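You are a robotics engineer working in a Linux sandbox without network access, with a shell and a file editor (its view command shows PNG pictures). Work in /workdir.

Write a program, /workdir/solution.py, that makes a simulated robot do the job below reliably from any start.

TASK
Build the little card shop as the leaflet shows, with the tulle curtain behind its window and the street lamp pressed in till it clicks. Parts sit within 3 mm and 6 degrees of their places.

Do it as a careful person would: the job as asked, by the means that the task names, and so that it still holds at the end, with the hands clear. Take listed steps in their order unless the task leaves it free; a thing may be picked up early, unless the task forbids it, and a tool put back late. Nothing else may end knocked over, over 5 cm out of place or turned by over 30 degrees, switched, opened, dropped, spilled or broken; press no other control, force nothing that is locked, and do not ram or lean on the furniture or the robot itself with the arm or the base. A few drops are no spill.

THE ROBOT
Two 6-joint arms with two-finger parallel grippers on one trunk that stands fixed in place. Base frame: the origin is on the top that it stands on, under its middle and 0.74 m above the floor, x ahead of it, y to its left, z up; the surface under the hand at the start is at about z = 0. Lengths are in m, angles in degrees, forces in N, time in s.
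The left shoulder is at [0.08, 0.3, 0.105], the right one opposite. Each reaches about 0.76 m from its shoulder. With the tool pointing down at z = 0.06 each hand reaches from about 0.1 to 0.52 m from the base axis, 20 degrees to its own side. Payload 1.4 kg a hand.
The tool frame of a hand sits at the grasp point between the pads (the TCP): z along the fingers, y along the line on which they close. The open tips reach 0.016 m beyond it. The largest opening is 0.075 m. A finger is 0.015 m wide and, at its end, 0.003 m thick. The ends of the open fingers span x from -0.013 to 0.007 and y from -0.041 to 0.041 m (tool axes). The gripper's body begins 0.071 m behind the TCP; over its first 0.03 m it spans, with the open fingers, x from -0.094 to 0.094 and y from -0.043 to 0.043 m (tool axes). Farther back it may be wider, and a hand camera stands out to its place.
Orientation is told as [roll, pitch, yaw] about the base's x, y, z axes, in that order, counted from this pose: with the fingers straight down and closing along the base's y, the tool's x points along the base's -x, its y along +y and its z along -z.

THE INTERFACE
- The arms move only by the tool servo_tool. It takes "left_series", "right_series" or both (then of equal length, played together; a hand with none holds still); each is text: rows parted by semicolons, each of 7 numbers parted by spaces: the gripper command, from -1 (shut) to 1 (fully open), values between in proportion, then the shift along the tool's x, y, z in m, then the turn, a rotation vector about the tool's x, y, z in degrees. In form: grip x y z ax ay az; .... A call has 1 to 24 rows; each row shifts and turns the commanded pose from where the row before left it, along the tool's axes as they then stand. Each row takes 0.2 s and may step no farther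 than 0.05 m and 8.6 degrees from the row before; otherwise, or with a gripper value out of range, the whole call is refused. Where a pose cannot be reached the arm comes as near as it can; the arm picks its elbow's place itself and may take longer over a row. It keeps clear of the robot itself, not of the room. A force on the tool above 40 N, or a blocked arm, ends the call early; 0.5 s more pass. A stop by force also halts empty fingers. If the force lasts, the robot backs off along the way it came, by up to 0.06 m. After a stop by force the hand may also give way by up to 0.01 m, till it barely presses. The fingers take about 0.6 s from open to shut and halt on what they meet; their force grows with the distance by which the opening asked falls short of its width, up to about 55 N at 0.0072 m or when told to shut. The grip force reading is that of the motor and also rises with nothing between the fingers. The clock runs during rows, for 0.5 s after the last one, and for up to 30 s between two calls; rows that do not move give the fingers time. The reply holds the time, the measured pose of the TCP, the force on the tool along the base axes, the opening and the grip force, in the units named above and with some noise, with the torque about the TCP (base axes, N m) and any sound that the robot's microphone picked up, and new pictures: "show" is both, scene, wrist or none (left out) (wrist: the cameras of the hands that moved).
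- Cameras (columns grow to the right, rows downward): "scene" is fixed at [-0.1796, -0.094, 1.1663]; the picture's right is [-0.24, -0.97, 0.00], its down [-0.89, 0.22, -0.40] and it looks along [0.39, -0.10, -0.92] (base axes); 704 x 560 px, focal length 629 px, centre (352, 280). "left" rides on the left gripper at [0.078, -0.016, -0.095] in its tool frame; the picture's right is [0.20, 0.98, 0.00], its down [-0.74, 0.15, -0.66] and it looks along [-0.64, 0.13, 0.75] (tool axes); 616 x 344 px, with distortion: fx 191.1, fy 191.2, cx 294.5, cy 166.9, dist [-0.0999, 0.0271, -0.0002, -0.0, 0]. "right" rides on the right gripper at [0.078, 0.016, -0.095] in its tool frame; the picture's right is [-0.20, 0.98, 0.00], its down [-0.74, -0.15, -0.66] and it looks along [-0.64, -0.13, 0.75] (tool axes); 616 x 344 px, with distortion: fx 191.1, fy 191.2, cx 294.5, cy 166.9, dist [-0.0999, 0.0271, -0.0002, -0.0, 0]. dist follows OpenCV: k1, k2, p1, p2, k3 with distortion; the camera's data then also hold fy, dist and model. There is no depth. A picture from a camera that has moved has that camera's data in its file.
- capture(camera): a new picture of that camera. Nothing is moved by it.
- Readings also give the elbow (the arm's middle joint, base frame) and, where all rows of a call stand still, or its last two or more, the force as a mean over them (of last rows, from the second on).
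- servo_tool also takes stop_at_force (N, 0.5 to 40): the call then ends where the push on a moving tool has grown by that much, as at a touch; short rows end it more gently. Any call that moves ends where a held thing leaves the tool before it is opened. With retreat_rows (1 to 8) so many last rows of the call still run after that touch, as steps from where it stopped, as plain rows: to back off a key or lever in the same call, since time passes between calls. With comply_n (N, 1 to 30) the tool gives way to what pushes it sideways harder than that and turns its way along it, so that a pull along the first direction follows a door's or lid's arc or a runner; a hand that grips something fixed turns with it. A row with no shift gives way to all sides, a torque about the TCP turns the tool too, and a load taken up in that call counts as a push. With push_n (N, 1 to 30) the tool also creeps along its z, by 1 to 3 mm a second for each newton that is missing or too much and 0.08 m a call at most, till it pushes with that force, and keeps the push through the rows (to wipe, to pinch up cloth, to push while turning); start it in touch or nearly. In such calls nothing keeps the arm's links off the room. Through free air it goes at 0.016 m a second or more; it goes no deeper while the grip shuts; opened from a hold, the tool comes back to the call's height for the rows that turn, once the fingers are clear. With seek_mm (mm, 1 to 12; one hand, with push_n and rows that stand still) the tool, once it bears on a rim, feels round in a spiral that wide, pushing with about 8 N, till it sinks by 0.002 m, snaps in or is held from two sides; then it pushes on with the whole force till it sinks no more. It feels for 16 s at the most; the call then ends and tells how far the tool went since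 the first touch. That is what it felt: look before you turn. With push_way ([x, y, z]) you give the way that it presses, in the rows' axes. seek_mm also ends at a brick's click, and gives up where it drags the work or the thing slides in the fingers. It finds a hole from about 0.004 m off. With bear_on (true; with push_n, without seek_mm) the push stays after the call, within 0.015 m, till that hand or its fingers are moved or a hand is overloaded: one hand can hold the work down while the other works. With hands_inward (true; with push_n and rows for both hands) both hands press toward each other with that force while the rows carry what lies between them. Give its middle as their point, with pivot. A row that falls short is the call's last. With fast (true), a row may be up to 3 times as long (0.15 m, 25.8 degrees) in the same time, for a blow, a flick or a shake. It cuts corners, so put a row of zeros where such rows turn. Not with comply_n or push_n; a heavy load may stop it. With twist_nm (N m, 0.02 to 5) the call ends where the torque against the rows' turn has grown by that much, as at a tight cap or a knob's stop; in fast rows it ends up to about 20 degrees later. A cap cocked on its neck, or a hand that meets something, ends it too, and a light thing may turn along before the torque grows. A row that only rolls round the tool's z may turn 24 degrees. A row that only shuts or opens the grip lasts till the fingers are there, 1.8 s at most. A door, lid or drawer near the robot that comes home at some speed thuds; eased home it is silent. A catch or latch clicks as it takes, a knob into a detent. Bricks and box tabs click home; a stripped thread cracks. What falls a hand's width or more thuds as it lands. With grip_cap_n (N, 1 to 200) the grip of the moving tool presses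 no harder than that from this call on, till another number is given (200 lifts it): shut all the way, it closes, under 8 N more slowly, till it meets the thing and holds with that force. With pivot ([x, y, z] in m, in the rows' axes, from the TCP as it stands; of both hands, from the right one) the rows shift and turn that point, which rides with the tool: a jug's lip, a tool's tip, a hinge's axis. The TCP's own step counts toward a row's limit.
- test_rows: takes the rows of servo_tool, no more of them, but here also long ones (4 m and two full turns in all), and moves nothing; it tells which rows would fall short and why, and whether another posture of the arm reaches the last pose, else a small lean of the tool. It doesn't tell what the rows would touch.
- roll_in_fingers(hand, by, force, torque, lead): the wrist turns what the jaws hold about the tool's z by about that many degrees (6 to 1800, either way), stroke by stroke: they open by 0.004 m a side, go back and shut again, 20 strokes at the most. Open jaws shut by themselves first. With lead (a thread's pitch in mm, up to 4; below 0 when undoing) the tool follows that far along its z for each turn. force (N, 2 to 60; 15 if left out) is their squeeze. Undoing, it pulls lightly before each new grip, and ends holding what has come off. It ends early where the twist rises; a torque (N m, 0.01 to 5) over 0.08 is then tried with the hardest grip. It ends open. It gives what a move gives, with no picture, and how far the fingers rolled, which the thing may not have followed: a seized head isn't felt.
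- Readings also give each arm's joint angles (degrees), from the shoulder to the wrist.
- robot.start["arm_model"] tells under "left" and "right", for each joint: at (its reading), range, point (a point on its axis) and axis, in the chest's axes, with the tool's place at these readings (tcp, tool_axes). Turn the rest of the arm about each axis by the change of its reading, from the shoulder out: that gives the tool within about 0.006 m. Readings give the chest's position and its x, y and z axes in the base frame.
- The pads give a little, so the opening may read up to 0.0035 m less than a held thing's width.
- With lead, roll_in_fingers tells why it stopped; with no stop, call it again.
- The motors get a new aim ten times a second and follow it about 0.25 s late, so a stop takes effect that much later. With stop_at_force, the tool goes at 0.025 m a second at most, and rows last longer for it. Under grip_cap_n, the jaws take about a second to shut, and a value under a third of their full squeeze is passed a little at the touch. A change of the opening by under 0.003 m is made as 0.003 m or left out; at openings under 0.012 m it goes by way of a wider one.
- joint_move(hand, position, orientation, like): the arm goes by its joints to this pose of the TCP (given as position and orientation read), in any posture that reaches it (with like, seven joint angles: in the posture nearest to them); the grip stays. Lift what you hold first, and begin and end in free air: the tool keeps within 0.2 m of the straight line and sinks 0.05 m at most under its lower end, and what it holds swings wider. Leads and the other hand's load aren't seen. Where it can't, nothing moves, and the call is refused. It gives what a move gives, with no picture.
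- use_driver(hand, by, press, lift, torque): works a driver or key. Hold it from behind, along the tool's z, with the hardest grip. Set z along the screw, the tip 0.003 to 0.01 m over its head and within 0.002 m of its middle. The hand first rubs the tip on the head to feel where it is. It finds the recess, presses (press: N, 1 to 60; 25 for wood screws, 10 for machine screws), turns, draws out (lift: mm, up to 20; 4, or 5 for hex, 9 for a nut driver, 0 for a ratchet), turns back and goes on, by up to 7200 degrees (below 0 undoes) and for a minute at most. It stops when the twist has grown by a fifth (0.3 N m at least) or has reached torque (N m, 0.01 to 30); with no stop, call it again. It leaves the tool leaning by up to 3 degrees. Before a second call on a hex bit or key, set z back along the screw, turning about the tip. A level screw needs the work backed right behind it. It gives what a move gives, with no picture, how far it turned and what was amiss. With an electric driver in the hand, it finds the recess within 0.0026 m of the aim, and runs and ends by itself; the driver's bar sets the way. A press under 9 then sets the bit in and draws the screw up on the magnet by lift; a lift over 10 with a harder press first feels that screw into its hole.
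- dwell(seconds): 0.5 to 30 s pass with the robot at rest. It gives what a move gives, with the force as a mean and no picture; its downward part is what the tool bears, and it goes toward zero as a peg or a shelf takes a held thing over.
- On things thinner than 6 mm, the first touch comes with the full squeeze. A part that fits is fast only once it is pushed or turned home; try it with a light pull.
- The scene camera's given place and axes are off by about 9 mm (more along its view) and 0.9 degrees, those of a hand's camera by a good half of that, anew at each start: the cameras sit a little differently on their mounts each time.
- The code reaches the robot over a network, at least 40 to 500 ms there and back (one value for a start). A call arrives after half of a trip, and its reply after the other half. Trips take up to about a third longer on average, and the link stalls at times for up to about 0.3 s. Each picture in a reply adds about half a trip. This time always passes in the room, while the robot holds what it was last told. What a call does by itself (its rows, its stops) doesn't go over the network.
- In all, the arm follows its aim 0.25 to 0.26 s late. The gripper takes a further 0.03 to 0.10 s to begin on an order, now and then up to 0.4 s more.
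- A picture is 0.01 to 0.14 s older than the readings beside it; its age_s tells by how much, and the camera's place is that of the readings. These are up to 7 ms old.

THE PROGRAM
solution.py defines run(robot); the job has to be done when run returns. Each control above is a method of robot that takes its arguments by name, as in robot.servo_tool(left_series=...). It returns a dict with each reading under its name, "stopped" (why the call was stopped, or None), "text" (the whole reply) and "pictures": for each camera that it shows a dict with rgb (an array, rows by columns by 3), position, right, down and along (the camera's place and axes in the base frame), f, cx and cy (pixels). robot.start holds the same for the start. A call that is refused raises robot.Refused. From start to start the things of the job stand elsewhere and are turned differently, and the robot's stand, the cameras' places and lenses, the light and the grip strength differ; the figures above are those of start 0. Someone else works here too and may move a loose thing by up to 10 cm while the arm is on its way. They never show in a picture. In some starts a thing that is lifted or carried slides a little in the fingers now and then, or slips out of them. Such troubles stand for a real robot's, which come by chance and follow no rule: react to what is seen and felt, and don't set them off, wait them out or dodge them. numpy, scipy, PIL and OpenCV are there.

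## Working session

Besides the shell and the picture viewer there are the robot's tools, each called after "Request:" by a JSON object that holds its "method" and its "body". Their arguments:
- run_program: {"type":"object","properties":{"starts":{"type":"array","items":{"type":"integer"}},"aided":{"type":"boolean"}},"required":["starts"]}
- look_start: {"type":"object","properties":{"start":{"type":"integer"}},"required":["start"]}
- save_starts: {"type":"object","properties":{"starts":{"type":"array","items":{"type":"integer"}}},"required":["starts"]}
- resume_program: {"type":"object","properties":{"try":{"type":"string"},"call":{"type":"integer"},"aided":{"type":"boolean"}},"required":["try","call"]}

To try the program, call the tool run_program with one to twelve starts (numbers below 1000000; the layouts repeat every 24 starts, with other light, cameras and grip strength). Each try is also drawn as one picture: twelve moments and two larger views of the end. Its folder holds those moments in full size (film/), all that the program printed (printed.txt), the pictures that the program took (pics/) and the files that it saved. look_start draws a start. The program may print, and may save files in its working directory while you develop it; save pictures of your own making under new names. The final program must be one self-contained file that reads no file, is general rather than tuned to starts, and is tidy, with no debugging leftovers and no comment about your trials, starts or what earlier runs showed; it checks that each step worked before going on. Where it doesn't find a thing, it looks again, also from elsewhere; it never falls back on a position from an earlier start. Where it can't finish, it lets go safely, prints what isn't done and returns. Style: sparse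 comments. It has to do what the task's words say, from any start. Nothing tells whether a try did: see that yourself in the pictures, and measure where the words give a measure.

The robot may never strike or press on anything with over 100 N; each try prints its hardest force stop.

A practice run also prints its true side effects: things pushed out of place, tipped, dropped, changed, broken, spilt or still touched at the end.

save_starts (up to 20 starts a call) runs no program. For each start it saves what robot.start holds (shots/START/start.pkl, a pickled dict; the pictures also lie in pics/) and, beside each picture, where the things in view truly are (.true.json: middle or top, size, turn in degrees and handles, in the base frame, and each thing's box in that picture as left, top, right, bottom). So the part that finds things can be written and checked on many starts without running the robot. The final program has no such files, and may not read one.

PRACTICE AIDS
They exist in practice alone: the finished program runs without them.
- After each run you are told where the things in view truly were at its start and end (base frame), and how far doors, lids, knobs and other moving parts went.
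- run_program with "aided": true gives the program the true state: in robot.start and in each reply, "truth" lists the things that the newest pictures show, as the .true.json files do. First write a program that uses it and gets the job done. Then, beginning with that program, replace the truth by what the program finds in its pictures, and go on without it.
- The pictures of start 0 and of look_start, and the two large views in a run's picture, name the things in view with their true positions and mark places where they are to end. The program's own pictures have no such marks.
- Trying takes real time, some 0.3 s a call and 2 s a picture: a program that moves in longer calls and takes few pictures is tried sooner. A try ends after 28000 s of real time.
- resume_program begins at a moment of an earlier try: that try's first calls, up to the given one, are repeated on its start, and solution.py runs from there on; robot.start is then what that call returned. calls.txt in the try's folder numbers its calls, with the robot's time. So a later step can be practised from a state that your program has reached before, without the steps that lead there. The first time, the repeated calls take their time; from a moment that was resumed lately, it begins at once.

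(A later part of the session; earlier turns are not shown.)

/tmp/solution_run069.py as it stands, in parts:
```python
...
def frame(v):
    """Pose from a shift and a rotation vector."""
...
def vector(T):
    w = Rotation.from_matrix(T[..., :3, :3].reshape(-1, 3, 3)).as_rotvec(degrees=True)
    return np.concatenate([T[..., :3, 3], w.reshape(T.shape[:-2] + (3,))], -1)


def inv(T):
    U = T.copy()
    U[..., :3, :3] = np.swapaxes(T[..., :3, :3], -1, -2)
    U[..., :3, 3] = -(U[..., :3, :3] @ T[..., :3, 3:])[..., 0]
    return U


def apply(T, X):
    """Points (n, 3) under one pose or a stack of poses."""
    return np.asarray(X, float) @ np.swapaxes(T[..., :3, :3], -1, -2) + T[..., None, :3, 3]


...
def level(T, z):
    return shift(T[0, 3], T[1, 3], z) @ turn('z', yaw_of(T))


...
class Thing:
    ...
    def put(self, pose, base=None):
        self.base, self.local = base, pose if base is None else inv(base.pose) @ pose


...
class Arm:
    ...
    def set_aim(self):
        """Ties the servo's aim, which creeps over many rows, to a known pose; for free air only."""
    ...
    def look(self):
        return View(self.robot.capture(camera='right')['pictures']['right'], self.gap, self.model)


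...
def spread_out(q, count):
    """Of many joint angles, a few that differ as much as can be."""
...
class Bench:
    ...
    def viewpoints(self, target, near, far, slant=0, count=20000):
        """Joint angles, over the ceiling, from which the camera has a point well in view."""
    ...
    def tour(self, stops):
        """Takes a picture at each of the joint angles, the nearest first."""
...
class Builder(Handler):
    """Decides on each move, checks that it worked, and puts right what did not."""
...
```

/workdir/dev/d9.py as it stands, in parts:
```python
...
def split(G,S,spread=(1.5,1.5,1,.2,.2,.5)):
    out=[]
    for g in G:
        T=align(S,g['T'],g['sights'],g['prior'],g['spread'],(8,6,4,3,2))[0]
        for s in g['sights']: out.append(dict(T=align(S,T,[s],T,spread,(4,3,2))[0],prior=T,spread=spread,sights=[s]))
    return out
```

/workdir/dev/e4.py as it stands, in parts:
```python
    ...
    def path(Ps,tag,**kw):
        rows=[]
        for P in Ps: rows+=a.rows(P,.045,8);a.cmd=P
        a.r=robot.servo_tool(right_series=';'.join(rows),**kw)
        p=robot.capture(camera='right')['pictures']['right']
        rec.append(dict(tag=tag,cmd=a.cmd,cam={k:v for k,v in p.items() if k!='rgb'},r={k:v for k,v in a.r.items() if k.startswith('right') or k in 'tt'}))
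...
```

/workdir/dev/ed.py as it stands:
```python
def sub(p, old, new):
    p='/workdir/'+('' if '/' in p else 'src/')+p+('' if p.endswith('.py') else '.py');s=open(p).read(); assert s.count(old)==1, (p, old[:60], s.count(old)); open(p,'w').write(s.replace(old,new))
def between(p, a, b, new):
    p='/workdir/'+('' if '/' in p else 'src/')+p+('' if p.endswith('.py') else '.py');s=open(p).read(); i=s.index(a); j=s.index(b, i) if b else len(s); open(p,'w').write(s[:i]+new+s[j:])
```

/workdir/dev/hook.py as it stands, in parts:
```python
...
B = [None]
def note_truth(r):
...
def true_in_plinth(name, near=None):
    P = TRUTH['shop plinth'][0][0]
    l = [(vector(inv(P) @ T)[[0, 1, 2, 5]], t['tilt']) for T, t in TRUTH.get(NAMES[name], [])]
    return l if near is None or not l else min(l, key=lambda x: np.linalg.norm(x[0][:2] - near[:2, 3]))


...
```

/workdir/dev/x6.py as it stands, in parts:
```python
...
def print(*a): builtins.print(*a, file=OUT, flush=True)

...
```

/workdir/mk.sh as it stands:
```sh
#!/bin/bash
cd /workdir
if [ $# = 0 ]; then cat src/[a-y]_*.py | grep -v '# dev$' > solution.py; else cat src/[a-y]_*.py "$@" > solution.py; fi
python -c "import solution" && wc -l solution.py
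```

Request:
{"method": "run_program", "body": {"starts": [126,127,128,129,130,131,132,133]}}

```text
start 126: the program ran to its end; ended at 1315 s after 780 calls; force stops 0; side effects: none; picture: runs/069_start126/film.png
truly, at the start (base frame, m): shop plinth middle [0.285, -0.32, 0.051], turned -90.0 degrees; striped rear wall middle [0.414, -0.07, 0.048], turned -86.0 degrees; short side wall middle [0.249, -0.122, 0.048], turned -86.0 degrees; short side wall middle [0.299, -0.038, 0.048], turned -86.0 degrees; shop front wall middle [0.358, -0.074, 0.048], turned -86.0 degrees; tulle curtain middle [0.193, -0.125, 0.045], turned -86.0 degrees; arched gate middle [0.185, -0.036, 0.04], turned -86.0 degrees; little dress form middle [0.417, -0.288, 0.035], turned 30.0 degrees; little shop counter middle [0.154, -0.274, 0.017], turned 148.0 degrees; little rose pot middle [0.344, -0.517, 0.016], turned 39.0 degrees; little rose pot middle [0.286, -0.51, 0.016], turned -66.0 degrees; lattice roof middle [0.382, -0.674, 0.023], turned 83.0 degrees; roof sign middle [0.242, -0.037, 0.024], turned -86.0 degrees; brick chimney middle [0.136, -0.518, 0.017], turned 112.0 degrees; blue house page middle [0.37, 0.345, 0.005], turned -92.0 degrees; card shop leaflet middle [0.57, -0.248, 0.133], turned -88.0 degrees
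truly, at the end (base frame, m): shop plinth middle [0.285, -0.319, 0.051], turned -90.0 degrees; striped rear wall middle [0.347, -0.32, 0.058], turned 90.0 degrees; short side wall middle [0.305, -0.391, 0.058], turned -180.0 degrees; short side wall middle [0.304, -0.248, 0.058], turned -180.0 degrees; shop front wall middle [0.263, -0.319, 0.058], turned -90.0 degrees; tulle curtain middle [0.277, -0.345, 0.047], turned 91.0 degrees; arched gate middle [0.245, -0.281, 0.042], turned 89.0 degrees; little rose pot middle [0.227, -0.325, 0.024], turned -142.0 degrees; little rose pot middle [0.226, -0.366, 0.024], turned -81.0 degrees; lattice roof middle [0.305, -0.32, 0.118], turned -89.0 degrees; roof sign middle [0.303, -0.304, 0.149], turned 91.0 degrees; brick chimney middle [0.306, -0.355, 0.148], turned -179.0 degrees; little street lamp middle [0.224, -0.24, 0.046], turned -158.0 degrees; blue house page middle [0.37, 0.345, 0.005], turned -92.0 degrees; shop-front cover middle [0.218, 0.3, 0.006], turned -88.0 degrees; brass thumb nut middle [0.27, 0.124, 0.006], turned 90.0 degrees
The curtain does not stand right; it is taken again.
The shop is built.

start 127: the program ran to its end; ended at 1020 s after 654 calls; force stops 0; side effects: none; picture: runs/069_start127/film.png
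truly, at the start (base frame, m): shop plinth middle [0.277, -0.409, 0.051], turned -91.0 degrees; striped rear wall middle [0.441, -0.2, 0.048], turned -90.0 degrees; short side wall middle [0.273, -0.24, 0.048], turned -90.0 degrees; short side wall middle [0.329, -0.16, 0.048], turned -90.0 degrees; shop front wall middle [0.385, -0.2, 0.048], turned -90.0 degrees; tulle curtain middle [0.217, -0.24, 0.045], turned -90.0 degrees; arched gate middle [0.215, -0.15, 0.04], turned -90.0 degrees; little dress form middle [0.254, -0.595, 0.035], turned 125.0 degrees; little shop counter middle [0.142, -0.502, 0.017], turned -58.0 degrees; little rose pot middle [0.352, -0.561, 0.016], turned -112.0 degrees; little rose pot middle [0.399, -0.486, 0.016], turned -54.0 degrees; lattice roof middle [0.365, -0.708, 0.023], turned -90.0 degrees; roof sign middle [0.271, -0.155, 0.024], turned -90.0 degrees; brick chimney middle [0.058, -0.53, 0.017], turned 61.0 degrees; little street lamp middle [0.219, -0.68, 0.038], turned 113.0 degrees; blue house page middle [0.37, 0.245, 0.005], turned -92.0 degrees
truly, at the end (base frame, m): shop plinth middle [0.277, -0.409, 0.051], turned -91.0 degrees; short side wall middle [0.295, -0.482, 0.058], turned 179.0 degrees; short side wall middle [0.299, -0.338, 0.058], turned 179.0 degrees; shop front wall middle [0.256, -0.409, 0.058], turned -91.0 degrees; tulle curtain middle [0.269, -0.435, 0.047], turned 88.0 degrees; arched gate middle [0.239, -0.37, 0.042], turned 90.0 degrees; little rose pot middle [0.219, -0.454, 0.024], turned -128.0 degrees; little rose pot middle [0.219, -0.413, 0.024], turned -146.0 degrees; lattice roof middle [0.297, -0.41, 0.118], turned -93.0 degrees; roof sign middle [0.298, -0.394, 0.149], turned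 -93.0 degrees; brick chimney middle [0.296, -0.444, 0.148], turned 178.0 degrees; little street lamp middle [0.219, -0.328, 0.046], turned -161.0 degrees; blue house page middle [0.37, 0.245, 0.005], turned -92.0 degrees; scrapbook leaflet middle [0.579, 0.38, 0.133], turned -90.0 degrees; back cover middle [0.23, 0.38, 0.035], turned -90.0 degrees; shop-front cover middle [0.218, 0.2, 0.006], turned -88.0 degrees
The shop is built.

start 128: the program ran to its end; ended at 1046 s after 706 calls; force stops 0; side effects: none; picture: runs/069_start128/film.png
truly, at the start (base frame, m): shop plinth middle [0.331, -0.431, 0.051], turned -6.0 degrees; striped rear wall middle [0.435, -0.175, 0.048], turned -90.0 degrees; short side wall middle [0.267, -0.215, 0.048], turned -90.0 degrees; short side wall middle [0.323, -0.135, 0.048], turned -90.0 degrees; shop front wall middle [0.379, -0.175, 0.048], turned -90.0 degrees; tulle curtain middle [0.211, -0.215, 0.045], turned -90.0 degrees; arched gate middle [0.21, -0.125, 0.04], turned -90.0 degrees; little dress form middle [0.099, -0.497, 0.035], turned -52.0 degrees; little shop counter middle [0.056, -0.584, 0.017], turned 4.0 degrees; little rose pot middle [0.355, -0.295, 0.016], turned -101.0 degrees; little rose pot middle [0.188, -0.522, 0.016], turned 76.0 degrees; lattice roof middle [0.381, -0.678, 0.023], turned -81.0 degrees; roof sign middle [0.266, -0.13, 0.024], turned -90.0 degrees; brick chimney middle [0.242, -0.647, 0.017], turned 78.0 degrees; little street lamp middle [0.158, -0.689, 0.038], turned 80.0 degrees; blue house page middle [0.37, 0.245, 0.005], turned -92.0 degrees
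truly, at the end (base frame, m): shop plinth middle [0.331, -0.431, 0.051], turned -6.0 degrees; short side wall middle [0.262, -0.403, 0.058], turned 84.0 degrees; shop front wall middle [0.329, -0.453, 0.058], turned -6.0 degrees; tulle curtain middle [0.356, -0.441, 0.047], turned 173.0 degrees; arched gate middle [0.289, -0.465, 0.042], turned 175.0 degrees; little dress form middle [0.359, -0.419, 0.043], turned -87.0 degrees; little shop counter middle [0.301, -0.393, 0.025], turned 174.0 degrees; little rose pot middle [0.331, -0.489, 0.024], turned 104.0 degrees; little rose pot middle [0.371, -0.493, 0.024], turned -34.0 degrees; lattice roof middle [0.333, -0.411, 0.118], turned -7.0 degrees; roof sign middle [0.317, -0.409, 0.149], turned 172.0 degrees; brick chimney middle [0.367, -0.415, 0.148], turned 173.0 degrees; little street lamp middle [0.246, -0.482, 0.046], turned -39.0 degrees; blue house page middle [0.37, 0.245, 0.005], turned -92.0 degrees; scrapbook leaflet middle [0.579, 0.38, 0.133], turned -90.0 degrees; card shop leaflet middle [0.591, -0.456, 0.133], turned -90.0 degrees
The shop is built.

start 129: the program ran to its end; ended at 1274 s after 759 calls; force stops 0; side effects: none; picture: runs/069_start129/film.png
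truly, at the start (base frame, m): shop plinth middle [0.214, -0.43, 0.051], turned 85.0 degrees; striped rear wall middle [0.422, -0.192, 0.048], turned -83.0 degrees; short side wall middle [0.26, -0.251, 0.048], turned -83.0 degrees; short side wall middle [0.306, -0.165, 0.048], turned -83.0 degrees; shop front wall middle [0.367, -0.199, 0.048], turned -83.0 degrees; tulle curtain middle [0.204, -0.258, 0.045], turned -83.0 degrees; arched gate middle [0.193, -0.168, 0.04], turned -83.0 degrees; little dress form middle [0.432, -0.353, 0.035], turned 96.0 degrees; little shop counter middle [0.253, -0.611, 0.017], turned 20.0 degrees; little rose pot middle [0.388, -0.504, 0.016], turned 126.0 degrees; little rose pot middle [0.193, -0.672, 0.016], turned -58.0 degrees; lattice roof middle [0.377, -0.656, 0.023], turned 96.0 degrees; roof sign middle [0.249, -0.167, 0.024], turned -83.0 degrees; brick chimney middle [0.106, -0.619, 0.017], turned 105.0 degrees; little street lamp middle [0.237, -0.72, 0.038], turned 117.0 degrees; blue house page middle [0.37, 0.245, 0.005], turned -92.0 degrees
truly, at the end (base frame, m): shop plinth middle [0.214, -0.43, 0.051], turned 85.0 degrees; striped rear wall middle [0.153, -0.425, 0.058], turned 85.0 degrees; shop front wall middle [0.236, -0.432, 0.058], turned 84.0 degrees; tulle curtain middle [0.224, -0.405, 0.047], turned -95.0 degrees; arched gate middle [0.249, -0.471, 0.042], turned -96.0 degrees; little rose pot middle [0.276, -0.389, 0.024], turned 45.0 degrees; little rose pot middle [0.272, -0.429, 0.024], turned 117.0 degrees; lattice roof middle [0.194, -0.429, 0.118], turned 86.0 degrees; roof sign middle [0.193, -0.444, 0.149], turned 87.0 degrees; brick chimney middle [0.196, -0.394, 0.148], turned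 -95.0 degrees; little street lamp middle [0.266, -0.515, 0.046], turned 39.0 degrees; blue house page middle [0.37, 0.245, 0.005], turned -92.0 degrees; scrapbook leaflet middle [0.579, 0.38, 0.133], turned -90.0 degrees; back cover middle [0.23, 0.38, 0.035], turned -90.0 degrees; shop-front cover middle [0.218, 0.2, 0.006], turned -88.0 degrees; pink house page middle [0.37, 0.515, 0.005], turned -88.0 degrees
The curtain does not stand right; it is taken again.
The shop is built.

start 130: the program ran to its end; ended at 1136 s after 671 calls; force stops 0; side effects: none; picture: runs/069_start130/film.png
truly, at the start (base frame, m): shop plinth middle [0.335, -0.303, 0.051], turned -83.0 degrees; striped rear wall middle [0.404, -0.082, 0.048], turned -90.0 degrees; short side wall middle [0.236, -0.123, 0.048], turned -90.0 degrees; short side wall middle [0.292, -0.043, 0.048], turned -90.0 degrees; shop front wall middle [0.348, -0.083, 0.048], turned -90.0 degrees; tulle curtain middle [0.18, -0.123, 0.045], turned -90.0 degrees; arched gate middle [0.178, -0.033, 0.04], turned -90.0 degrees; little dress form middle [0.134, -0.412, 0.035], turned -51.0 degrees; little shop counter middle [0.229, -0.509, 0.017], turned 165.0 degrees; little rose pot middle [0.108, -0.644, 0.016], turned 75.0 degrees; little rose pot middle [0.172, -0.462, 0.016], turned -80.0 degrees; lattice roof middle [0.384, -0.57, 0.023], turned -81.0 degrees; roof sign middle [0.234, -0.038, 0.024], turned -90.0 degrees; brick chimney middle [0.205, -0.397, 0.017], turned -136.0 degrees; little street lamp middle [0.277, -0.634, 0.038], turned 67.0 degrees; blue house page middle [0.37, 0.345, 0.005], turned -92.0 degrees
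truly, at the end (base frame, m): shop plinth middle [0.335, -0.302, 0.051], turned -84.0 degrees; striped rear wall middle [0.397, -0.296, 0.058], turned -84.0 degrees; shop front wall middle [0.313, -0.305, 0.058], turned -84.0 degrees; tulle curtain middle [0.33, -0.329, 0.047], turned 95.0 degrees; arched gate middle [0.293, -0.268, 0.042], turned 97.0 degrees; little rose pot middle [0.283, -0.354, 0.024], turned 112.0 degrees; little rose pot middle [0.279, -0.314, 0.024], turned -58.0 degrees; lattice roof middle [0.355, -0.3, 0.118], turned -85.0 degrees; roof sign middle [0.354, -0.284, 0.149], turned -86.0 degrees; brick chimney middle [0.358, -0.335, 0.148], turned -175.0 degrees; little street lamp middle [0.268, -0.229, 0.046], turned 162.0 degrees; blue house page middle [0.37, 0.345, 0.005], turned -92.0 degrees; brass thumb nut middle [0.27, 0.18, 0.006], turned 90.0 degrees; shop-front cover middle [0.218, 0.3, 0.006], turned -88.0 degrees; wooden spacer bead middle [0.218, 0.19, 0.005], turned 90.0 degrees; brass thumb nut middle [0.27, 0.124, 0.006], turned 90.0 degrees
The shop is built.

start 131: the program ran to its end; ended at 1321 s after 784 calls; force stops 0; side effects: none; picture: runs/069_start131/film.png
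truly, at the start (base frame, m): shop plinth middle [0.132, -0.477, 0.051], turned -176.0 degrees; striped rear wall middle [0.425, -0.223, 0.048], turned -100.0 degrees; short side wall middle [0.253, -0.233, 0.048], turned -100.0 degrees; short side wall middle [0.322, -0.164, 0.048], turned -100.0 degrees; shop front wall middle [0.37, -0.213, 0.048], turned -100.0 degrees; tulle curtain middle [0.198, -0.223, 0.045], turned -100.0 degrees; arched gate middle [0.212, -0.134, 0.04], turned -100.0 degrees; little dress form middle [0.324, -0.545, 0.035], turned 112.0 degrees; little shop counter middle [0.377, -0.6, 0.017], turned 103.0 degrees; little rose pot middle [0.399, -0.4, 0.016], turned -37.0 degrees; little rose pot middle [0.069, -0.646, 0.016], turned 105.0 degrees; lattice roof middle [0.388, -0.728, 0.023], turned -176.0 degrees; roof sign middle [0.267, -0.149, 0.024], turned -100.0 degrees; brick chimney middle [0.313, -0.429, 0.017], turned -14.0 degrees; little street lamp middle [0.206, -0.692, 0.038], turned 98.0 degrees; blue house page middle [0.37, 0.245, 0.005], turned -92.0 degrees
truly, at the end (base frame, m): shop plinth middle [0.125, -0.503, 0.051], turned -178.0 degrees; striped rear wall middle [0.126, -0.565, 0.058], turned -178.0 degrees; shop front wall middle [0.124, -0.48, 0.058], turned -178.0 degrees; arched gate middle [0.161, -0.462, 0.042], turned 3.0 degrees; little rose pot middle [0.077, -0.446, 0.024], turned -81.0 degrees; little rose pot middle [0.117, -0.445, 0.024], turned -7.0 degrees; lattice roof middle [0.126, -0.523, 0.118], turned -179.0 degrees; roof sign middle [0.142, -0.522, 0.149], turned 180.0 degrees; brick chimney middle [0.091, -0.523, 0.148], turned 91.0 degrees; little street lamp middle [0.203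, -0.44, 0.046], turned 99.0 degrees; blue house page middle [0.37, 0.245, 0.005], turned -92.0 degrees; scrapbook leaflet middle [0.579, 0.38, 0.133], turned -90.0 degrees; back cover middle [0.23, 0.38, 0.035], turned -90.0 degrees; shop-front cover middle [0.218, 0.2, 0.006], turned -88.0 degrees; pink house page middle [0.37, 0.515, 0.005], turned -88.0 degrees; brass thumb nut middle [0.27, 0.08, 0.006], turned 90.0 degrees
The curtain does not stand right; it is taken again.
Trouble with the chimney: the chimney is not where it was.
The shop is built.

start 132: the program ran to its end; ended at 1385 s after 753 calls; force stops 0; side effects: none; picture: runs/069_start132/film.png
truly, at the start (base frame, m): shop plinth middle [0.334, -0.369, 0.051], turned 99.0 degrees; striped rear wall middle [0.357, -0.094, 0.048], turned -79.0 degrees; short side wall middle [0.2, -0.166, 0.048], turned -79.0 degrees; short side wall middle [0.24, -0.076, 0.048], turned -79.0 degrees; shop front wall middle [0.302, -0.105, 0.048], turned -79.0 degrees; tulle curtain middle [0.145, -0.177, 0.045], turned -79.0 degrees; arched gate middle [0.126, -0.089, 0.04], turned -79.0 degrees; little dress form middle [0.355, -0.542, 0.035], turned -26.0 degrees; little shop counter middle [0.16, -0.627, 0.017], turned 163.0 degrees; little rose pot middle [0.434, -0.155, 0.016], turned -84.0 degrees; little rose pot middle [0.166, -0.528, 0.016], turned -15.0 degrees; lattice roof middle [0.404, -0.667, 0.023], turned 83.0 degrees; roof sign middle [0.182, -0.083, 0.024], turned -79.0 degrees; brick chimney middle [0.463, -0.427, 0.017], turned -75.0 degrees; little street lamp middle [0.242, -0.62, 0.038], turned 92.0 degrees; blue house page middle [0.37, 0.345, 0.005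], turned -92.0 degrees
truly, at the end (base frame, m): shop plinth middle [0.334, -0.369, 0.051], turned 100.0 degrees; striped rear wall middle [0.273, -0.38, 0.058], turned 100.0 degrees; short side wall middle [0.301, -0.302, 0.058], turned -170.0 degrees; short side wall middle [0.327, -0.443, 0.058], turned -170.0 degrees; shop front wall middle [0.356, -0.365, 0.058], turned 100.0 degrees; tulle curtain middle [0.337, -0.342, 0.047], turned -80.0 degrees; arched gate middle [0.379, -0.399, 0.042], turned -81.0 degrees; little rose pot middle [0.39, -0.353, 0.024], turned -165.0 degrees; little rose pot middle [0.383, -0.314, 0.024], turned -22.0 degrees; lattice roof middle [0.314, -0.372, 0.118], turned 101.0 degrees; roof sign middle [0.317, -0.388, 0.149], turned -78.0 degrees; brick chimney middle [0.307, -0.339, 0.148], turned 11.0 degrees; little street lamp middle [0.407, -0.437, 0.046], turned 69.0 degrees; blue house page middle [0.37, 0.345, 0.005], turned -92.0 degrees; brass thumb nut middle [0.27, 0.18, 0.006], turned 90.0 degrees; shop-front cover middle [0.218, 0.3, 0.006], turned -88.0 degrees
The curtain does not stand right; it is taken again.
The shop is built.

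start 133: the program ran to its end; ended at 912 s after 638 calls; force stops 0; side effects: none; picture: runs/069_start133/film.png
truly, at the start (base frame, m): shop plinth middle [0.293, -0.381, 0.051], turned 180.0 degrees; striped rear wall middle [0.36, -0.118, 0.048], turned -86.0 degrees; short side wall middle [0.195, -0.168, 0.048], turned -86.0 degrees; short side wall middle [0.245, -0.085, 0.048], turned -86.0 degrees; shop front wall middle [0.304, -0.121, 0.048], turned -86.0 degrees; tulle curtain middle [0.139, -0.171, 0.045], turned -86.0 degrees; arched gate middle [0.132, -0.082, 0.04], turned -86.0 degrees; little dress form middle [0.202, -0.498, 0.035], turned 89.0 degrees; little shop counter middle [0.158, -0.549, 0.017], turned -147.0 degrees; little rose pot middle [0.439, -0.253, 0.016], turned -157.0 degrees; little rose pot middle [0.104, -0.547, 0.016], turned -58.0 degrees; lattice roof middle [0.356, -0.628, 0.023], turned 92.0 degrees; roof sign middle [0.188, -0.083, 0.024], turned -86.0 degrees; brick chimney middle [0.099, -0.483, 0.017], turned 58.0 degrees; little street lamp middle [0.221, -0.658, 0.038], turned 72.0 degrees; blue house page middle [0.37, 0.295, 0.005], turned -92.0 degrees
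truly, at the end (base frame, m): shop plinth middle [0.293, -0.382, 0.051], turned 179.0 degrees; short side wall middle [0.221, -0.4, 0.058], turned 89.0 degrees; shop front wall middle [0.293, -0.359, 0.058], turned 179.0 degrees; tulle curtain middle [0.267, -0.373, 0.047], turned 179.0 degrees; arched gate middle [0.332, -0.343, 0.042], turned -180.0 degrees; little rose pot middle [0.288, -0.324, 0.024], turned -173.0 degrees; little rose pot middle [0.248, -0.323, 0.024], turned 1.0 degrees; lattice roof middle [0.294, -0.402, 0.118], turned 178.0 degrees; roof sign middle [0.31, -0.402, 0.149], turned 177.0 degrees; brick chimney middle [0.259, -0.4, 0.148], turned 88.0 degrees; little street lamp middle [0.374, -0.322, 0.046], turned 93.0 degrees; blue house page middle [0.37, 0.295, 0.005], turned -92.0 degrees; shop-front cover middle [0.218, 0.25, 0.006], turned -88.0 degrees; scrapbook leaflet middle [0.579, 0.43, 0.133], turned -90.0 degrees; brass thumb nut middle [0.27, 0.13, 0.006], turned 90.0 degrees; back cover middle [0.23, 0.43, 0.035], turned -90.0 degrees
solution.py:799: RuntimeWarning: divide by zero encountered in divide
  shade = (colour - white).mean(2) / (dark - white).mean()
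solution.py:799: RuntimeWarning: invalid value encountered in divide
  shade = (colour - white).mean(2) / (dark - white).mean()
The shop is built.
```

```bash
cd /workdir && ls runs/069_start133 runs/069_start133/film | head -60; ls runs/069_start133/pics | tail -5; ls dev dev/tmp
```

```text
runs/069_start133:
calls.txt
film
film.png
pics
printed.txt
solution.py

runs/069_start133/film:
00_0s.png
01_33s.png
02_72s.png
03_120s.png
04_155s.png
05_223s.png
06_279s.png
07_387s.png
08_485s.png
09_674s.png
10_789s.png
11_912s.png
683_right.png
685_right.json
685_right.png
689_right.json
689_right.png
dev:
_state.py
base0.py
cam0.py
d9.py
e1.py
e2.py
e3.py
e4.py
e5.py
ed.py
hook.py
inj.sh
lib.py
off.py
resume.py
rl.py
sheet.py
sum.py
tmp
x1.py
x10.py
x11.py
x12.py
x13.py
x14.py
x15.py
x16.py
x17.py
x2.py
x3.py
x4.py
x5.py
x6.py
x7.py
x8.py
x9.py

dev/tmp:
c1.py
c2.py
cl.py
d4.py
d5.py
d6.py
e0.py
e1.py
e2.py
e3.py
e4.py
e5.py
f1.py
f2.py
f3.py
f4.py
f5.py
f6.py
f7.py
g0.py
g1.py
h1.py
h2.py
h3.py
h4.py
h5.py
h6.py
k1.py
k2.py
l1.py
p1.py
p2.py
p3.py
p4.py
r1.py
r2.py
s1.py
t1.py
t2.py
t3.py
v1.py
v2.py
v3.py
v4.py
v5.py
v6.py
w0.py
w1.py
w2.py
z1.py
```

View /workdir/runs/069_start131/film.png

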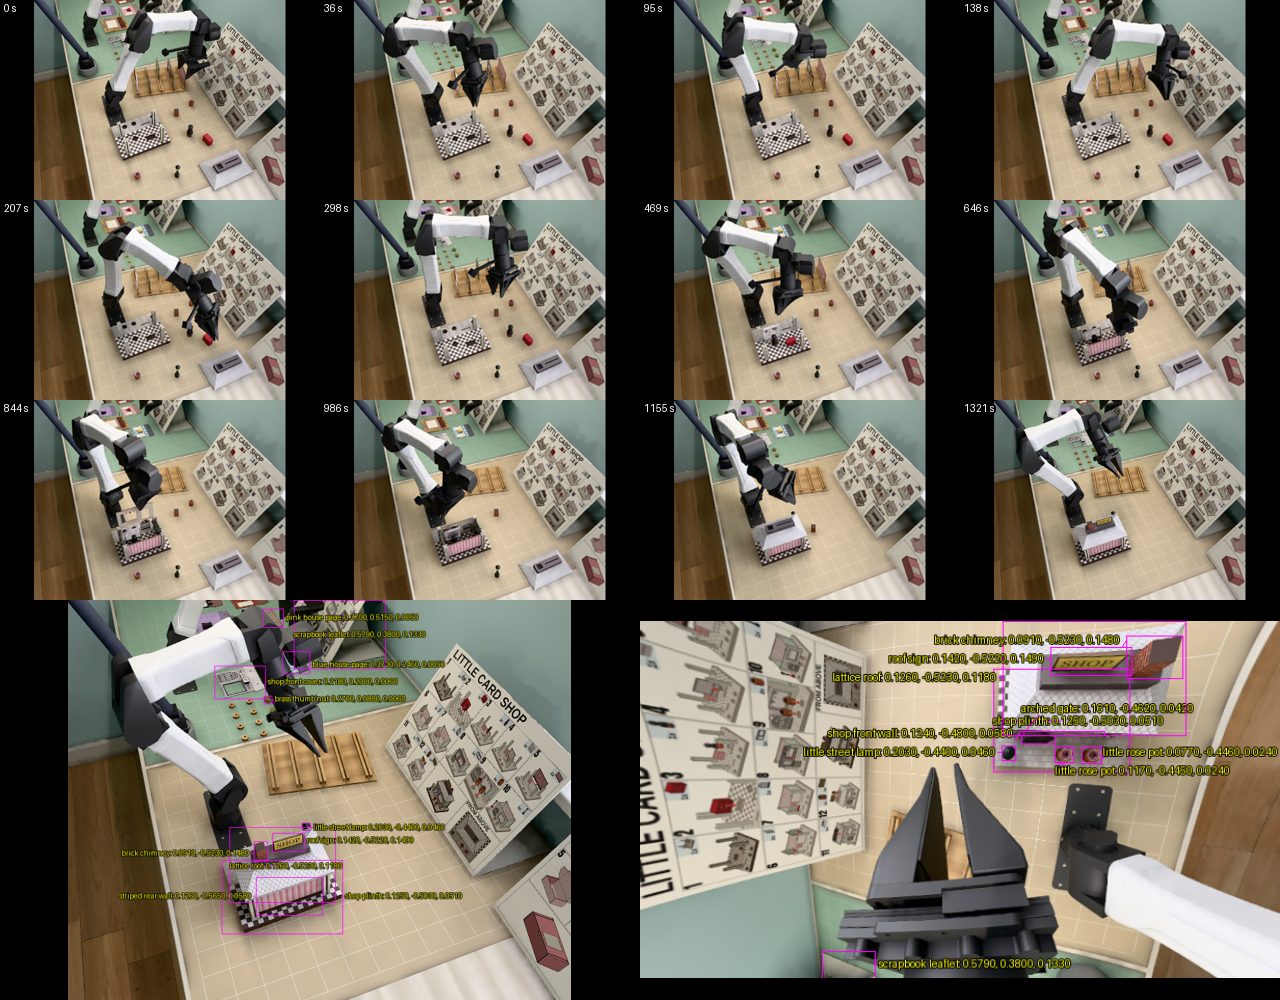

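```bash
cd /workdir && python - <<'E'
import sys; sys.path.insert(0,'dev')
from ed import sub
sub('e_board',"/ (dark - white).mean()","/ min((dark - white).mean(), -.05)")
E
cat > dev/chk.py <<'E'
"""Reads 'start N' / 'truly, at the end ...' text from stdin; prints each part's error in the plinth's frame."""
import re,sys,numpy as np
S={'striped rear wall':([(0,62)],58,0,180),'short side wall':([(-72,20),(72,20)],58,90,180),'shop front wall':([(0,-22)],58,0,360),
'tulle curtain':([(26,-8)],47,0,180),'arched gate':([(-38,-39)],42,0,180),'little dress form':([(26,14)],43,0,0),'little shop counter':([(-34,34)],25,0,180),
'little rose pot':([(6,-58),(46,-58)],24,0,0),'lattice roof':([(0,20)],118,0,360),'roof sign':([(-16,20)],149,0,180),'brick chimney':([(35,20)],148,0,90),'little street lamp':([(-80,-60)],46,0,0)}
for line in sys.stdin:
    it=[(n.strip(),np.array(eval(p))*1000,float(t)) for n,p,t in re.findall(r'([a-z ]+) middle (\[[^\]]*\]), turned (-?[\d.]+)',line)]
    if not it: continue
    _,P,a=it[0]
    parts=[x for x in it if x[0] in S]
    def errs(a,P):
        c,s=np.cos(np.radians(a)),np.sin(np.radians(a)); out=[]
        for n,p,t in parts:
            d=p[:2]-P[:2]; l=np.array([c*d[0]+s*d[1],-s*d[0]+c*d[1]]); xy,z,y,m=S[n]
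            e=min(np.linalg.norm([*(l-q),p[2]-z]) for q in xy); out.append((n.split()[-1],e,abs((t-a-y+m/2)%m-m/2) if m else 0,p[2]-z))
        return out
    o=errs(a,P)
    print(line[:9],'listed',len(o),'max mm %.1f (%s)'%max((e,n) for n,e,_,_ in o),'max deg %.0f'%max(t for _,_,t,_ in o),'max dz %.0f'%max(abs(z) for *_,z in o),'missing',[k.split()[-2]+' '+k.split()[-1] for k in S if sum(n==k for n,_,_ in parts)<len(S[k][0])])
E
cat dev/x6.py; cat dev/hook.py | head -150; cat dev/resume.py
```

```text
import builtins
def print(*a): builtins.print(*a, file=OUT, flush=True)

def wrap_print(name, show, cls=Builder, before=False):
    f = getattr(cls, name)
    def g(self, *a, **k):
        if before: show(self, *a)
        r = f(self, *a, **k)
        if not before: show(self, *a)
        return r
    setattr(cls, name, g)
def rel(b): return vector(inv(b.site.pose) @ (b.load.pose if b.load else b.arm.pose))
def F(b): return b.arm.reply['right_ft_force']
def truth_of(b, part):
    if not TRUTH or 'shop plinth' not in TRUTH or part.base is b.rack: return ''
    want = inv(b.plinth.pose) @ part.home.pose; want[2, 3] -= 2.5 * (part.home.host is not b.plinth); t = true_in_plinth(part.name, want)
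    return 'TRUE %s tilt %s' % (t[0] - vector(want)[[0, 1, 2, 5]], t[1]) if len(t) else ''
def show_load(b, v):
    d = getattr(b.imprint, 'dbg', None); b.imprint.dbg = None
    if d and d[1] > d[0] + .04: print('   load', len(LOG) - 1, '%.2f %.2f' % d[:2], d[2], 'SLID' if d[1] >= d[0] + .1 else '')
wrap_print('lower', lambda b, h: print('   lower %.0f' % h, rel(b), 'F', F(b)))
wrap_print('wedge', lambda b: print('   wedge', rel(b), 'F', F(b)))
wrap_print('straddle', lambda b, p, g: print('   straddle', vector(inv(p.pose @ g) @ b.arm.pose), p.bias))
wrap_print('check_load', show_load)
wrap_print('track_plinth', lambda b, v: print('   plinth', vector(b.plinth.pose)[[0, 1, 2, 5]], np.array(v.dbg).round(2)))
wrap_print('locate', lambda b, t, *a: print('   locate', t.name, len(LOG) - 1, '%.2f' % b.support, vector(t.pose)[[0, 1, 2, 5]]))
wrap_print('search', lambda b, t, *a: print('   search', t.name, '%.2f %.2f' % b.found, '' if t.local is None else 'tilt %.0f' % tilt_of(t.pose)))
wrap_print('press', lambda a, p, f: print('   press', f, rel(B[0]), 'F', F(B[0])), Arm)
wrap_print('close_on', lambda b, p, g, r: print('==', p.name, 'cost %.1f' % b.cost, 'tilt %.0f' % np.degrees(np.arcsin(g[2, 0])), g[:3, 3], 'to', np.round(b.site.mouth), 'pic', len(LOG), 'call', COUNT[0]), before=True)
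wrap_print('lift', lambda b, d: print('   gap %.1f force %.0f' % (b.arm.gap, b.arm.reply['right_grip_force']), 'call', snapshot(b)))
wrap_print('take', lambda b, p, g: print('   take', vector(b.shown @ g), vector(p.local @ g)))
wrap_print('examine', lambda b, p: print(' examine', p.name, '%.2f' % b.seen[0], b.seen[1].round(1), truth_of(b, p), 'pic', len(LOG), np.round(b.seen[2], 2)))
wrap_print('click_in', lambda b, l: (b.arm.look(), print(' clicked', truth_of(b, l))))
wrap_print('advance', lambda b, p: (TAG.__setitem__(0, p.name), snapshot(b)), before=True)
wrap_print('recover', lambda b, t: print(' recover', COUNT[0], len(LOG)), before=True)
wrap_print('survey', lambda b: TAG.__setitem__(0, 'survey'), before=True)
_init = Builder.__init__
def _init2(self, robot):
    _init(self, robot); B[0] = self
    if RESUME: restore(self, RESUME); self.survey = lambda: None
Builder.__init__ = _init2
_run = run


def run(robot):
    global OUT; OUT = open('dev.txt', 'w')
    try:
        _run(Spy(robot)); B[0].arm.look(); import resource; print('t', B[0].arm.reply['t'], 'MB', resource.getrusage(0).ru_maxrss // 1024, 'cpu %.0f' % time.process_time())
    except Exception:
        import traceback; print('CRASH', traceback.format_exc())
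    finally:
        save(); OUT.close()


# ================================================================ dev
import pickle, time
np.set_printoptions(precision=2, suppress=True, linewidth=170)
LOG = []; TAG = ['']; TRUTH = {}
NAMES = {'counter': 'little shop counter', 'dress form': 'little dress form', 'lamp': 'little street lamp', 'roof': 'lattice roof',
         'chimney': 'brick chimney', 'left pot': 'little rose pot', 'right pot': 'little rose pot', 'curtain': 'tulle curtain',
         'rear wall': 'striped rear wall', 'left wall': 'short side wall', 'right wall': 'short side wall', 'gate': 'arched gate',
         'front wall': 'shop front wall', 'sign': 'roof sign', 'plinth': 'shop plinth'}
B = [None]


def note_truth(r):
    d = {}
    for t in r.get('truth') or []:
        T = shift(t['centre'][0] * 1000, t['centre'][1] * 1000, t['foot_top_z'][0] * 1000) @ turn('z', t['yaw'])
        if not any(np.linalg.norm(T - U) < 3 for U, _ in d.get(t['name'], [])):
            d.setdefault(t['name'], []).append((T, t))
    TRUTH.update(d)
    return d


def _look(self):
    r = self.robot.capture(camera='right'); p = dict(r['pictures']['right']); note_truth(r); b = B[0]
    v = View(p, self.gap, self.model); v.index = len(LOG)
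    p.update(tag=TAG[0], gap=self.gap / 1000, truth=r.get('truth'), q=self.q, aim=self.aim, model=self.model.values,
             things={t.name: (t.pose, t.local if t is b.load else None) for t in [b.plinth, b.rack] + b.parts if t.local is not None and (t.base is not b.rack or b.rack.local is not None)}, n=COUNT[0], site=b.site.pose if b.load else None, shown=getattr(b, 'shown', None))
    LOG.append(p)
    return v
Arm.look = _look


def true_in_plinth(name, near=None):
    P = TRUTH['shop plinth'][0][0]
    l = [(vector(inv(P) @ T)[[0, 1, 2, 5]], t['tilt']) for T, t in TRUTH.get(NAMES[name], [])]
    return l if near is None or not l else min(l, key=lambda x: np.linalg.norm(x[0][:2] - near[:2, 3]))


def extra(r):
    return [l[:230] for l in r['text'].split('\n') if not l.startswith(('left', 'chest', 'right_', 't:', 'truth', 'right joints'))]


CALLS = []; STATES = {}; RESUME = None; COUNT = [0]


class Spy:
    def __init__(self, robot): self._r = robot
    def __getattr__(self, k):
        f = getattr(self._r, k)
        if k not in ('servo_tool', 'capture', 'joint_move', 'dwell', 'test_rows'): return f
        def g(**kw):
            COUNT[0] += 1
            r = f(**kw)
            if k not in ('capture', 'test_rows'):
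                CALLS.append(dict(n=COUNT[0], kind=k, tag=TAG[0], t=r['t'], force=r['right_ft_force'], torque=r['right_wrist_torque'], gap=r['right_finger_gap'], extra=extra(r), stopped=r['stopped'],
                                  joints=r['right_joint angles'], opts={a: v for a, v in kw.items() if a != 'right_series'}))
                if r['stopped'] or CALLS[-1]['extra']: print('   !! call', COUNT[0], r['stopped'], CALLS[-1]['extra'])
            return r
        return g


_send = Arm.send
def _send2(self, path, **o):
    r = _send(self, path, **o); CALLS[-1].update(aim=self.aim.copy(), q=self.q.copy(), sag=self.sag.copy())
    return r
Arm.send = _send2


def snapshot(b):
    a = b.arm
    STATES[COUNT[0]] = pickle.loads(pickle.dumps(dict(n=COUNT[0], tag=TAG[0], model=a.model.values, arm={k: getattr(a, k) for k in ('aim', 'sag', 'opening', 'in_step', 'clicked')}, load=b.load and b.load.name,
        b={k: v for k, v in vars(b).items() if k in ('shown', 'grip', 'margin', 'grasp', 'twist', 'shaken', 'roomy')}, unchecked=[p.name for p in b.unchecked], imprint=vars(b.imprint) if b.load else None, flags={t.name: (t.seated, t.dropped, t.sway, t.bias, t.settings) for t in b.parts}, truth=TRUTH,
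        things={t.name: ('arm' if t.base is a else t.base and t.base.name, t.local) for t in [b.plinth, b.rack] + b.parts},
        site=b.load and (b.site.host and b.site.host.name, b.site.mouth, b.site.depth, b.site.attitude))))
    return COUNT[0]


def restore(b, S):
    a = b.arm; a.model = Kinematics(S['model']); vars(a).update(S['arm']); vars(b).update(S['b']); COUNT[0] = S['n']; TRUTH.update(S['truth'])
    by = {t.name: t for t in [b.plinth, b.rack] + b.parts}; by['arm'] = a; by[None] = None
    for n, (base, local) in S['things'].items(): by[n].base, by[n].local = by[base], local
    if S['site']: b.site = Site(by[S['site'][0]], *S['site'][1:])
    b.load = by[S['load']]; b.unchecked = [by[n] for n in S.get('unchecked', [])]
    for n, f in S['flags'].items(): by[n].seated, by[n].dropped, by[n].sway, by[n].bias, by[n].settings = f
    b.origin = Site(None, (0, 0, 0), 0)
    if b.load: b.imprint = Imprint.__new__(Imprint); vars(b.imprint).update(S['imprint'])


def save():
    for i in range(0, min(len(LOG), 500), 50): pickle.dump(LOG[i:i + 50], open('log%03d.pkl' % i, 'wb'))
    pickle.dump((CALLS, STATES), open('calls.pkl', 'wb'))
"""usage: resume.py RUN CALL -> dev/_state.py"""
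import sys,pickle,glob,base64
C,S=pickle.load(open(glob.glob(f'/workdir/runs/{sys.argv[1]}/calls.pkl')[0],'rb'))
print(sorted(S))
open('/workdir/dev/_state.py','w').write('\nimport base64\nRESUME = pickle.loads(base64.b64decode(%r))\n'%base64.b64encode(pickle.dumps(S[int(sys.argv[2])])))
```

```bash
cd /workdir && cat > dev/x18.py <<'E'


def run(robot):
    b = Builder(robot); B[0] = b
    note_truth(robot.start); b.arm.look()
    r = robot.capture(camera='scene'); note_truth(r)
    b.plinth.put(level(TRUTH['shop plinth'][0][0], 0))
    for p in b.parts:
        p.base, p.local = p.home.host, p.home.local
    b.margin = 30
    seen = {}
    def collect():
        P = TRUTH['shop plinth'][0][0]
        for p in b.parts:
            want = inv(b.plinth.pose) @ p.home.pose; want[2, 3] -= 2.5 * (p.home.host is not b.plinth)
            t = true_in_plinth(p.name, want)
            if len(t) and np.linalg.norm((t[0] - vector(want)[[0, 1, 2, 5]])[:2]) < 30:
                e = t[0] - vector(want)[[0, 1, 2, 5]]; m = 360 / p.turns
                seen[p.name] = (np.linalg.norm(e[:3]), 0 if p.round else abs((e[3] + m / 2) % m - m / 2), t[1])
    collect()
    b.arm.set_aim()
    for target in [(0, -26, 60), (-38, -26, 50), (26, -26, 60), (0, 20, 150), (0, 20, 150), (-80, 20, 60), (80, 20, 60), (0, 70, 60)]:
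        if len(seen) == len(b.parts): break
        q = b.viewpoints(apply(b.plinth.pose, [target])[0], 200, 420, 30)
        for stop in spread_out(q, 3) if len(q) else ():
            try:
                b.tour([stop]); collect()
            except Trouble as e:
                print('trouble', e)
    print('seen', len(seen), 'unseen', [p.name for p in b.parts if p.name not in seen])
    print(' | '.join('%s %.1f/%.0f/%s' % (n, *v) for n, v in seen.items()))
E
./mk.sh dev/hook.py dev/x18.py; tail -3 runs/069_start131/calls.txt | cut -c1-200
```

```text
2292 solution.py
782 1316.4 s servo_tool
783 1320.7 s servo_tool
784 1320.9 s capture
```

Request:
{"method": "resume_program", "body": {"try": "069_start131", "call": 784, "aided": true}}

```text
start 131: the program ran to its end; ended at 1323 s after 3 calls; force stops 0; side effects: none; picture: runs/070_start131/film.png
truly, at the start (base frame, m): shop plinth middle [0.132, -0.477, 0.051], turned -176.0 degrees; striped rear wall middle [0.425, -0.223, 0.048], turned -100.0 degrees; short side wall middle [0.253, -0.233, 0.048], turned -100.0 degrees; short side wall middle [0.322, -0.164, 0.048], turned -100.0 degrees; shop front wall middle [0.37, -0.213, 0.048], turned -100.0 degrees; tulle curtain middle [0.198, -0.223, 0.045], turned -100.0 degrees; arched gate middle [0.212, -0.134, 0.04], turned -100.0 degrees; little dress form middle [0.324, -0.545, 0.035], turned 112.0 degrees; little shop counter middle [0.377, -0.6, 0.017], turned 103.0 degrees; little rose pot middle [0.399, -0.4, 0.016], turned -37.0 degrees; little rose pot middle [0.069, -0.646, 0.016], turned 105.0 degrees; lattice roof middle [0.388, -0.728, 0.023], turned -176.0 degrees; roof sign middle [0.267, -0.149, 0.024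], turned -100.0 degrees; brick chimney middle [0.313, -0.429, 0.017], turned -14.0 degrees; little street lamp middle [0.206, -0.692, 0.038], turned 98.0 degrees; blue house page middle [0.37, 0.245, 0.005], turned -92.0 degrees
truly, at the end (base frame, m): shop plinth middle [0.125, -0.503, 0.051], turned -178.0 degrees; striped rear wall middle [0.126, -0.565, 0.058], turned -178.0 degrees; shop front wall middle [0.124, -0.48, 0.058], turned -178.0 degrees; arched gate middle [0.161, -0.462, 0.042], turned 3.0 degrees; little rose pot middle [0.077, -0.446, 0.024], turned -81.0 degrees; little rose pot middle [0.117, -0.445, 0.024], turned -7.0 degrees; lattice roof middle [0.126, -0.523, 0.118], turned -179.0 degrees; roof sign middle [0.142, -0.522, 0.149], turned 180.0 degrees; brick chimney middle [0.091, -0.523, 0.148], turned 91.0 degrees; little street lamp middle [0.203, -0.44, 0.046], turned 99.0 degrees; blue house page middle [0.37, 0.245, 0.005], turned -92.0 degrees; scrapbook leaflet middle [0.579, 0.38, 0.133], turned -90.0 degrees; back cover middle [0.23, 0.38, 0.035], turned -90.0 degrees; shop-front cover middle [0.218, 0.2, 0.006], turned -88.0 degrees; pink house page middle [0.37, 0.515, 0.005], turned -88.0 degrees; brass thumb nut middle [0.27, 0.08, 0.006], turned 90.0 degrees
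seen 14 unseen []
counter 0.8/0/0 | dress form 1.0/0/0 | curtain 0.9/1/0 | rear wall 1.2/0/0 | left wall 0.6/0/0 | right wall 1.5/0/0 | gate 0.9/1/0 | front wall 1.0/0/0 | left pot 0.2/0/0 | right pot 0.6/0/0 | lamp 0.3/0/0 | roof 0.3/1/0 | chimney 1.3/1/0 | sign 0.7/2/0
```

```bash
cd /workdir && ./mk.sh && md5sum solution.py
```

```text
2157 solution.py
58981e4dfe77a871f6c7554e5174958b  solution.py
```

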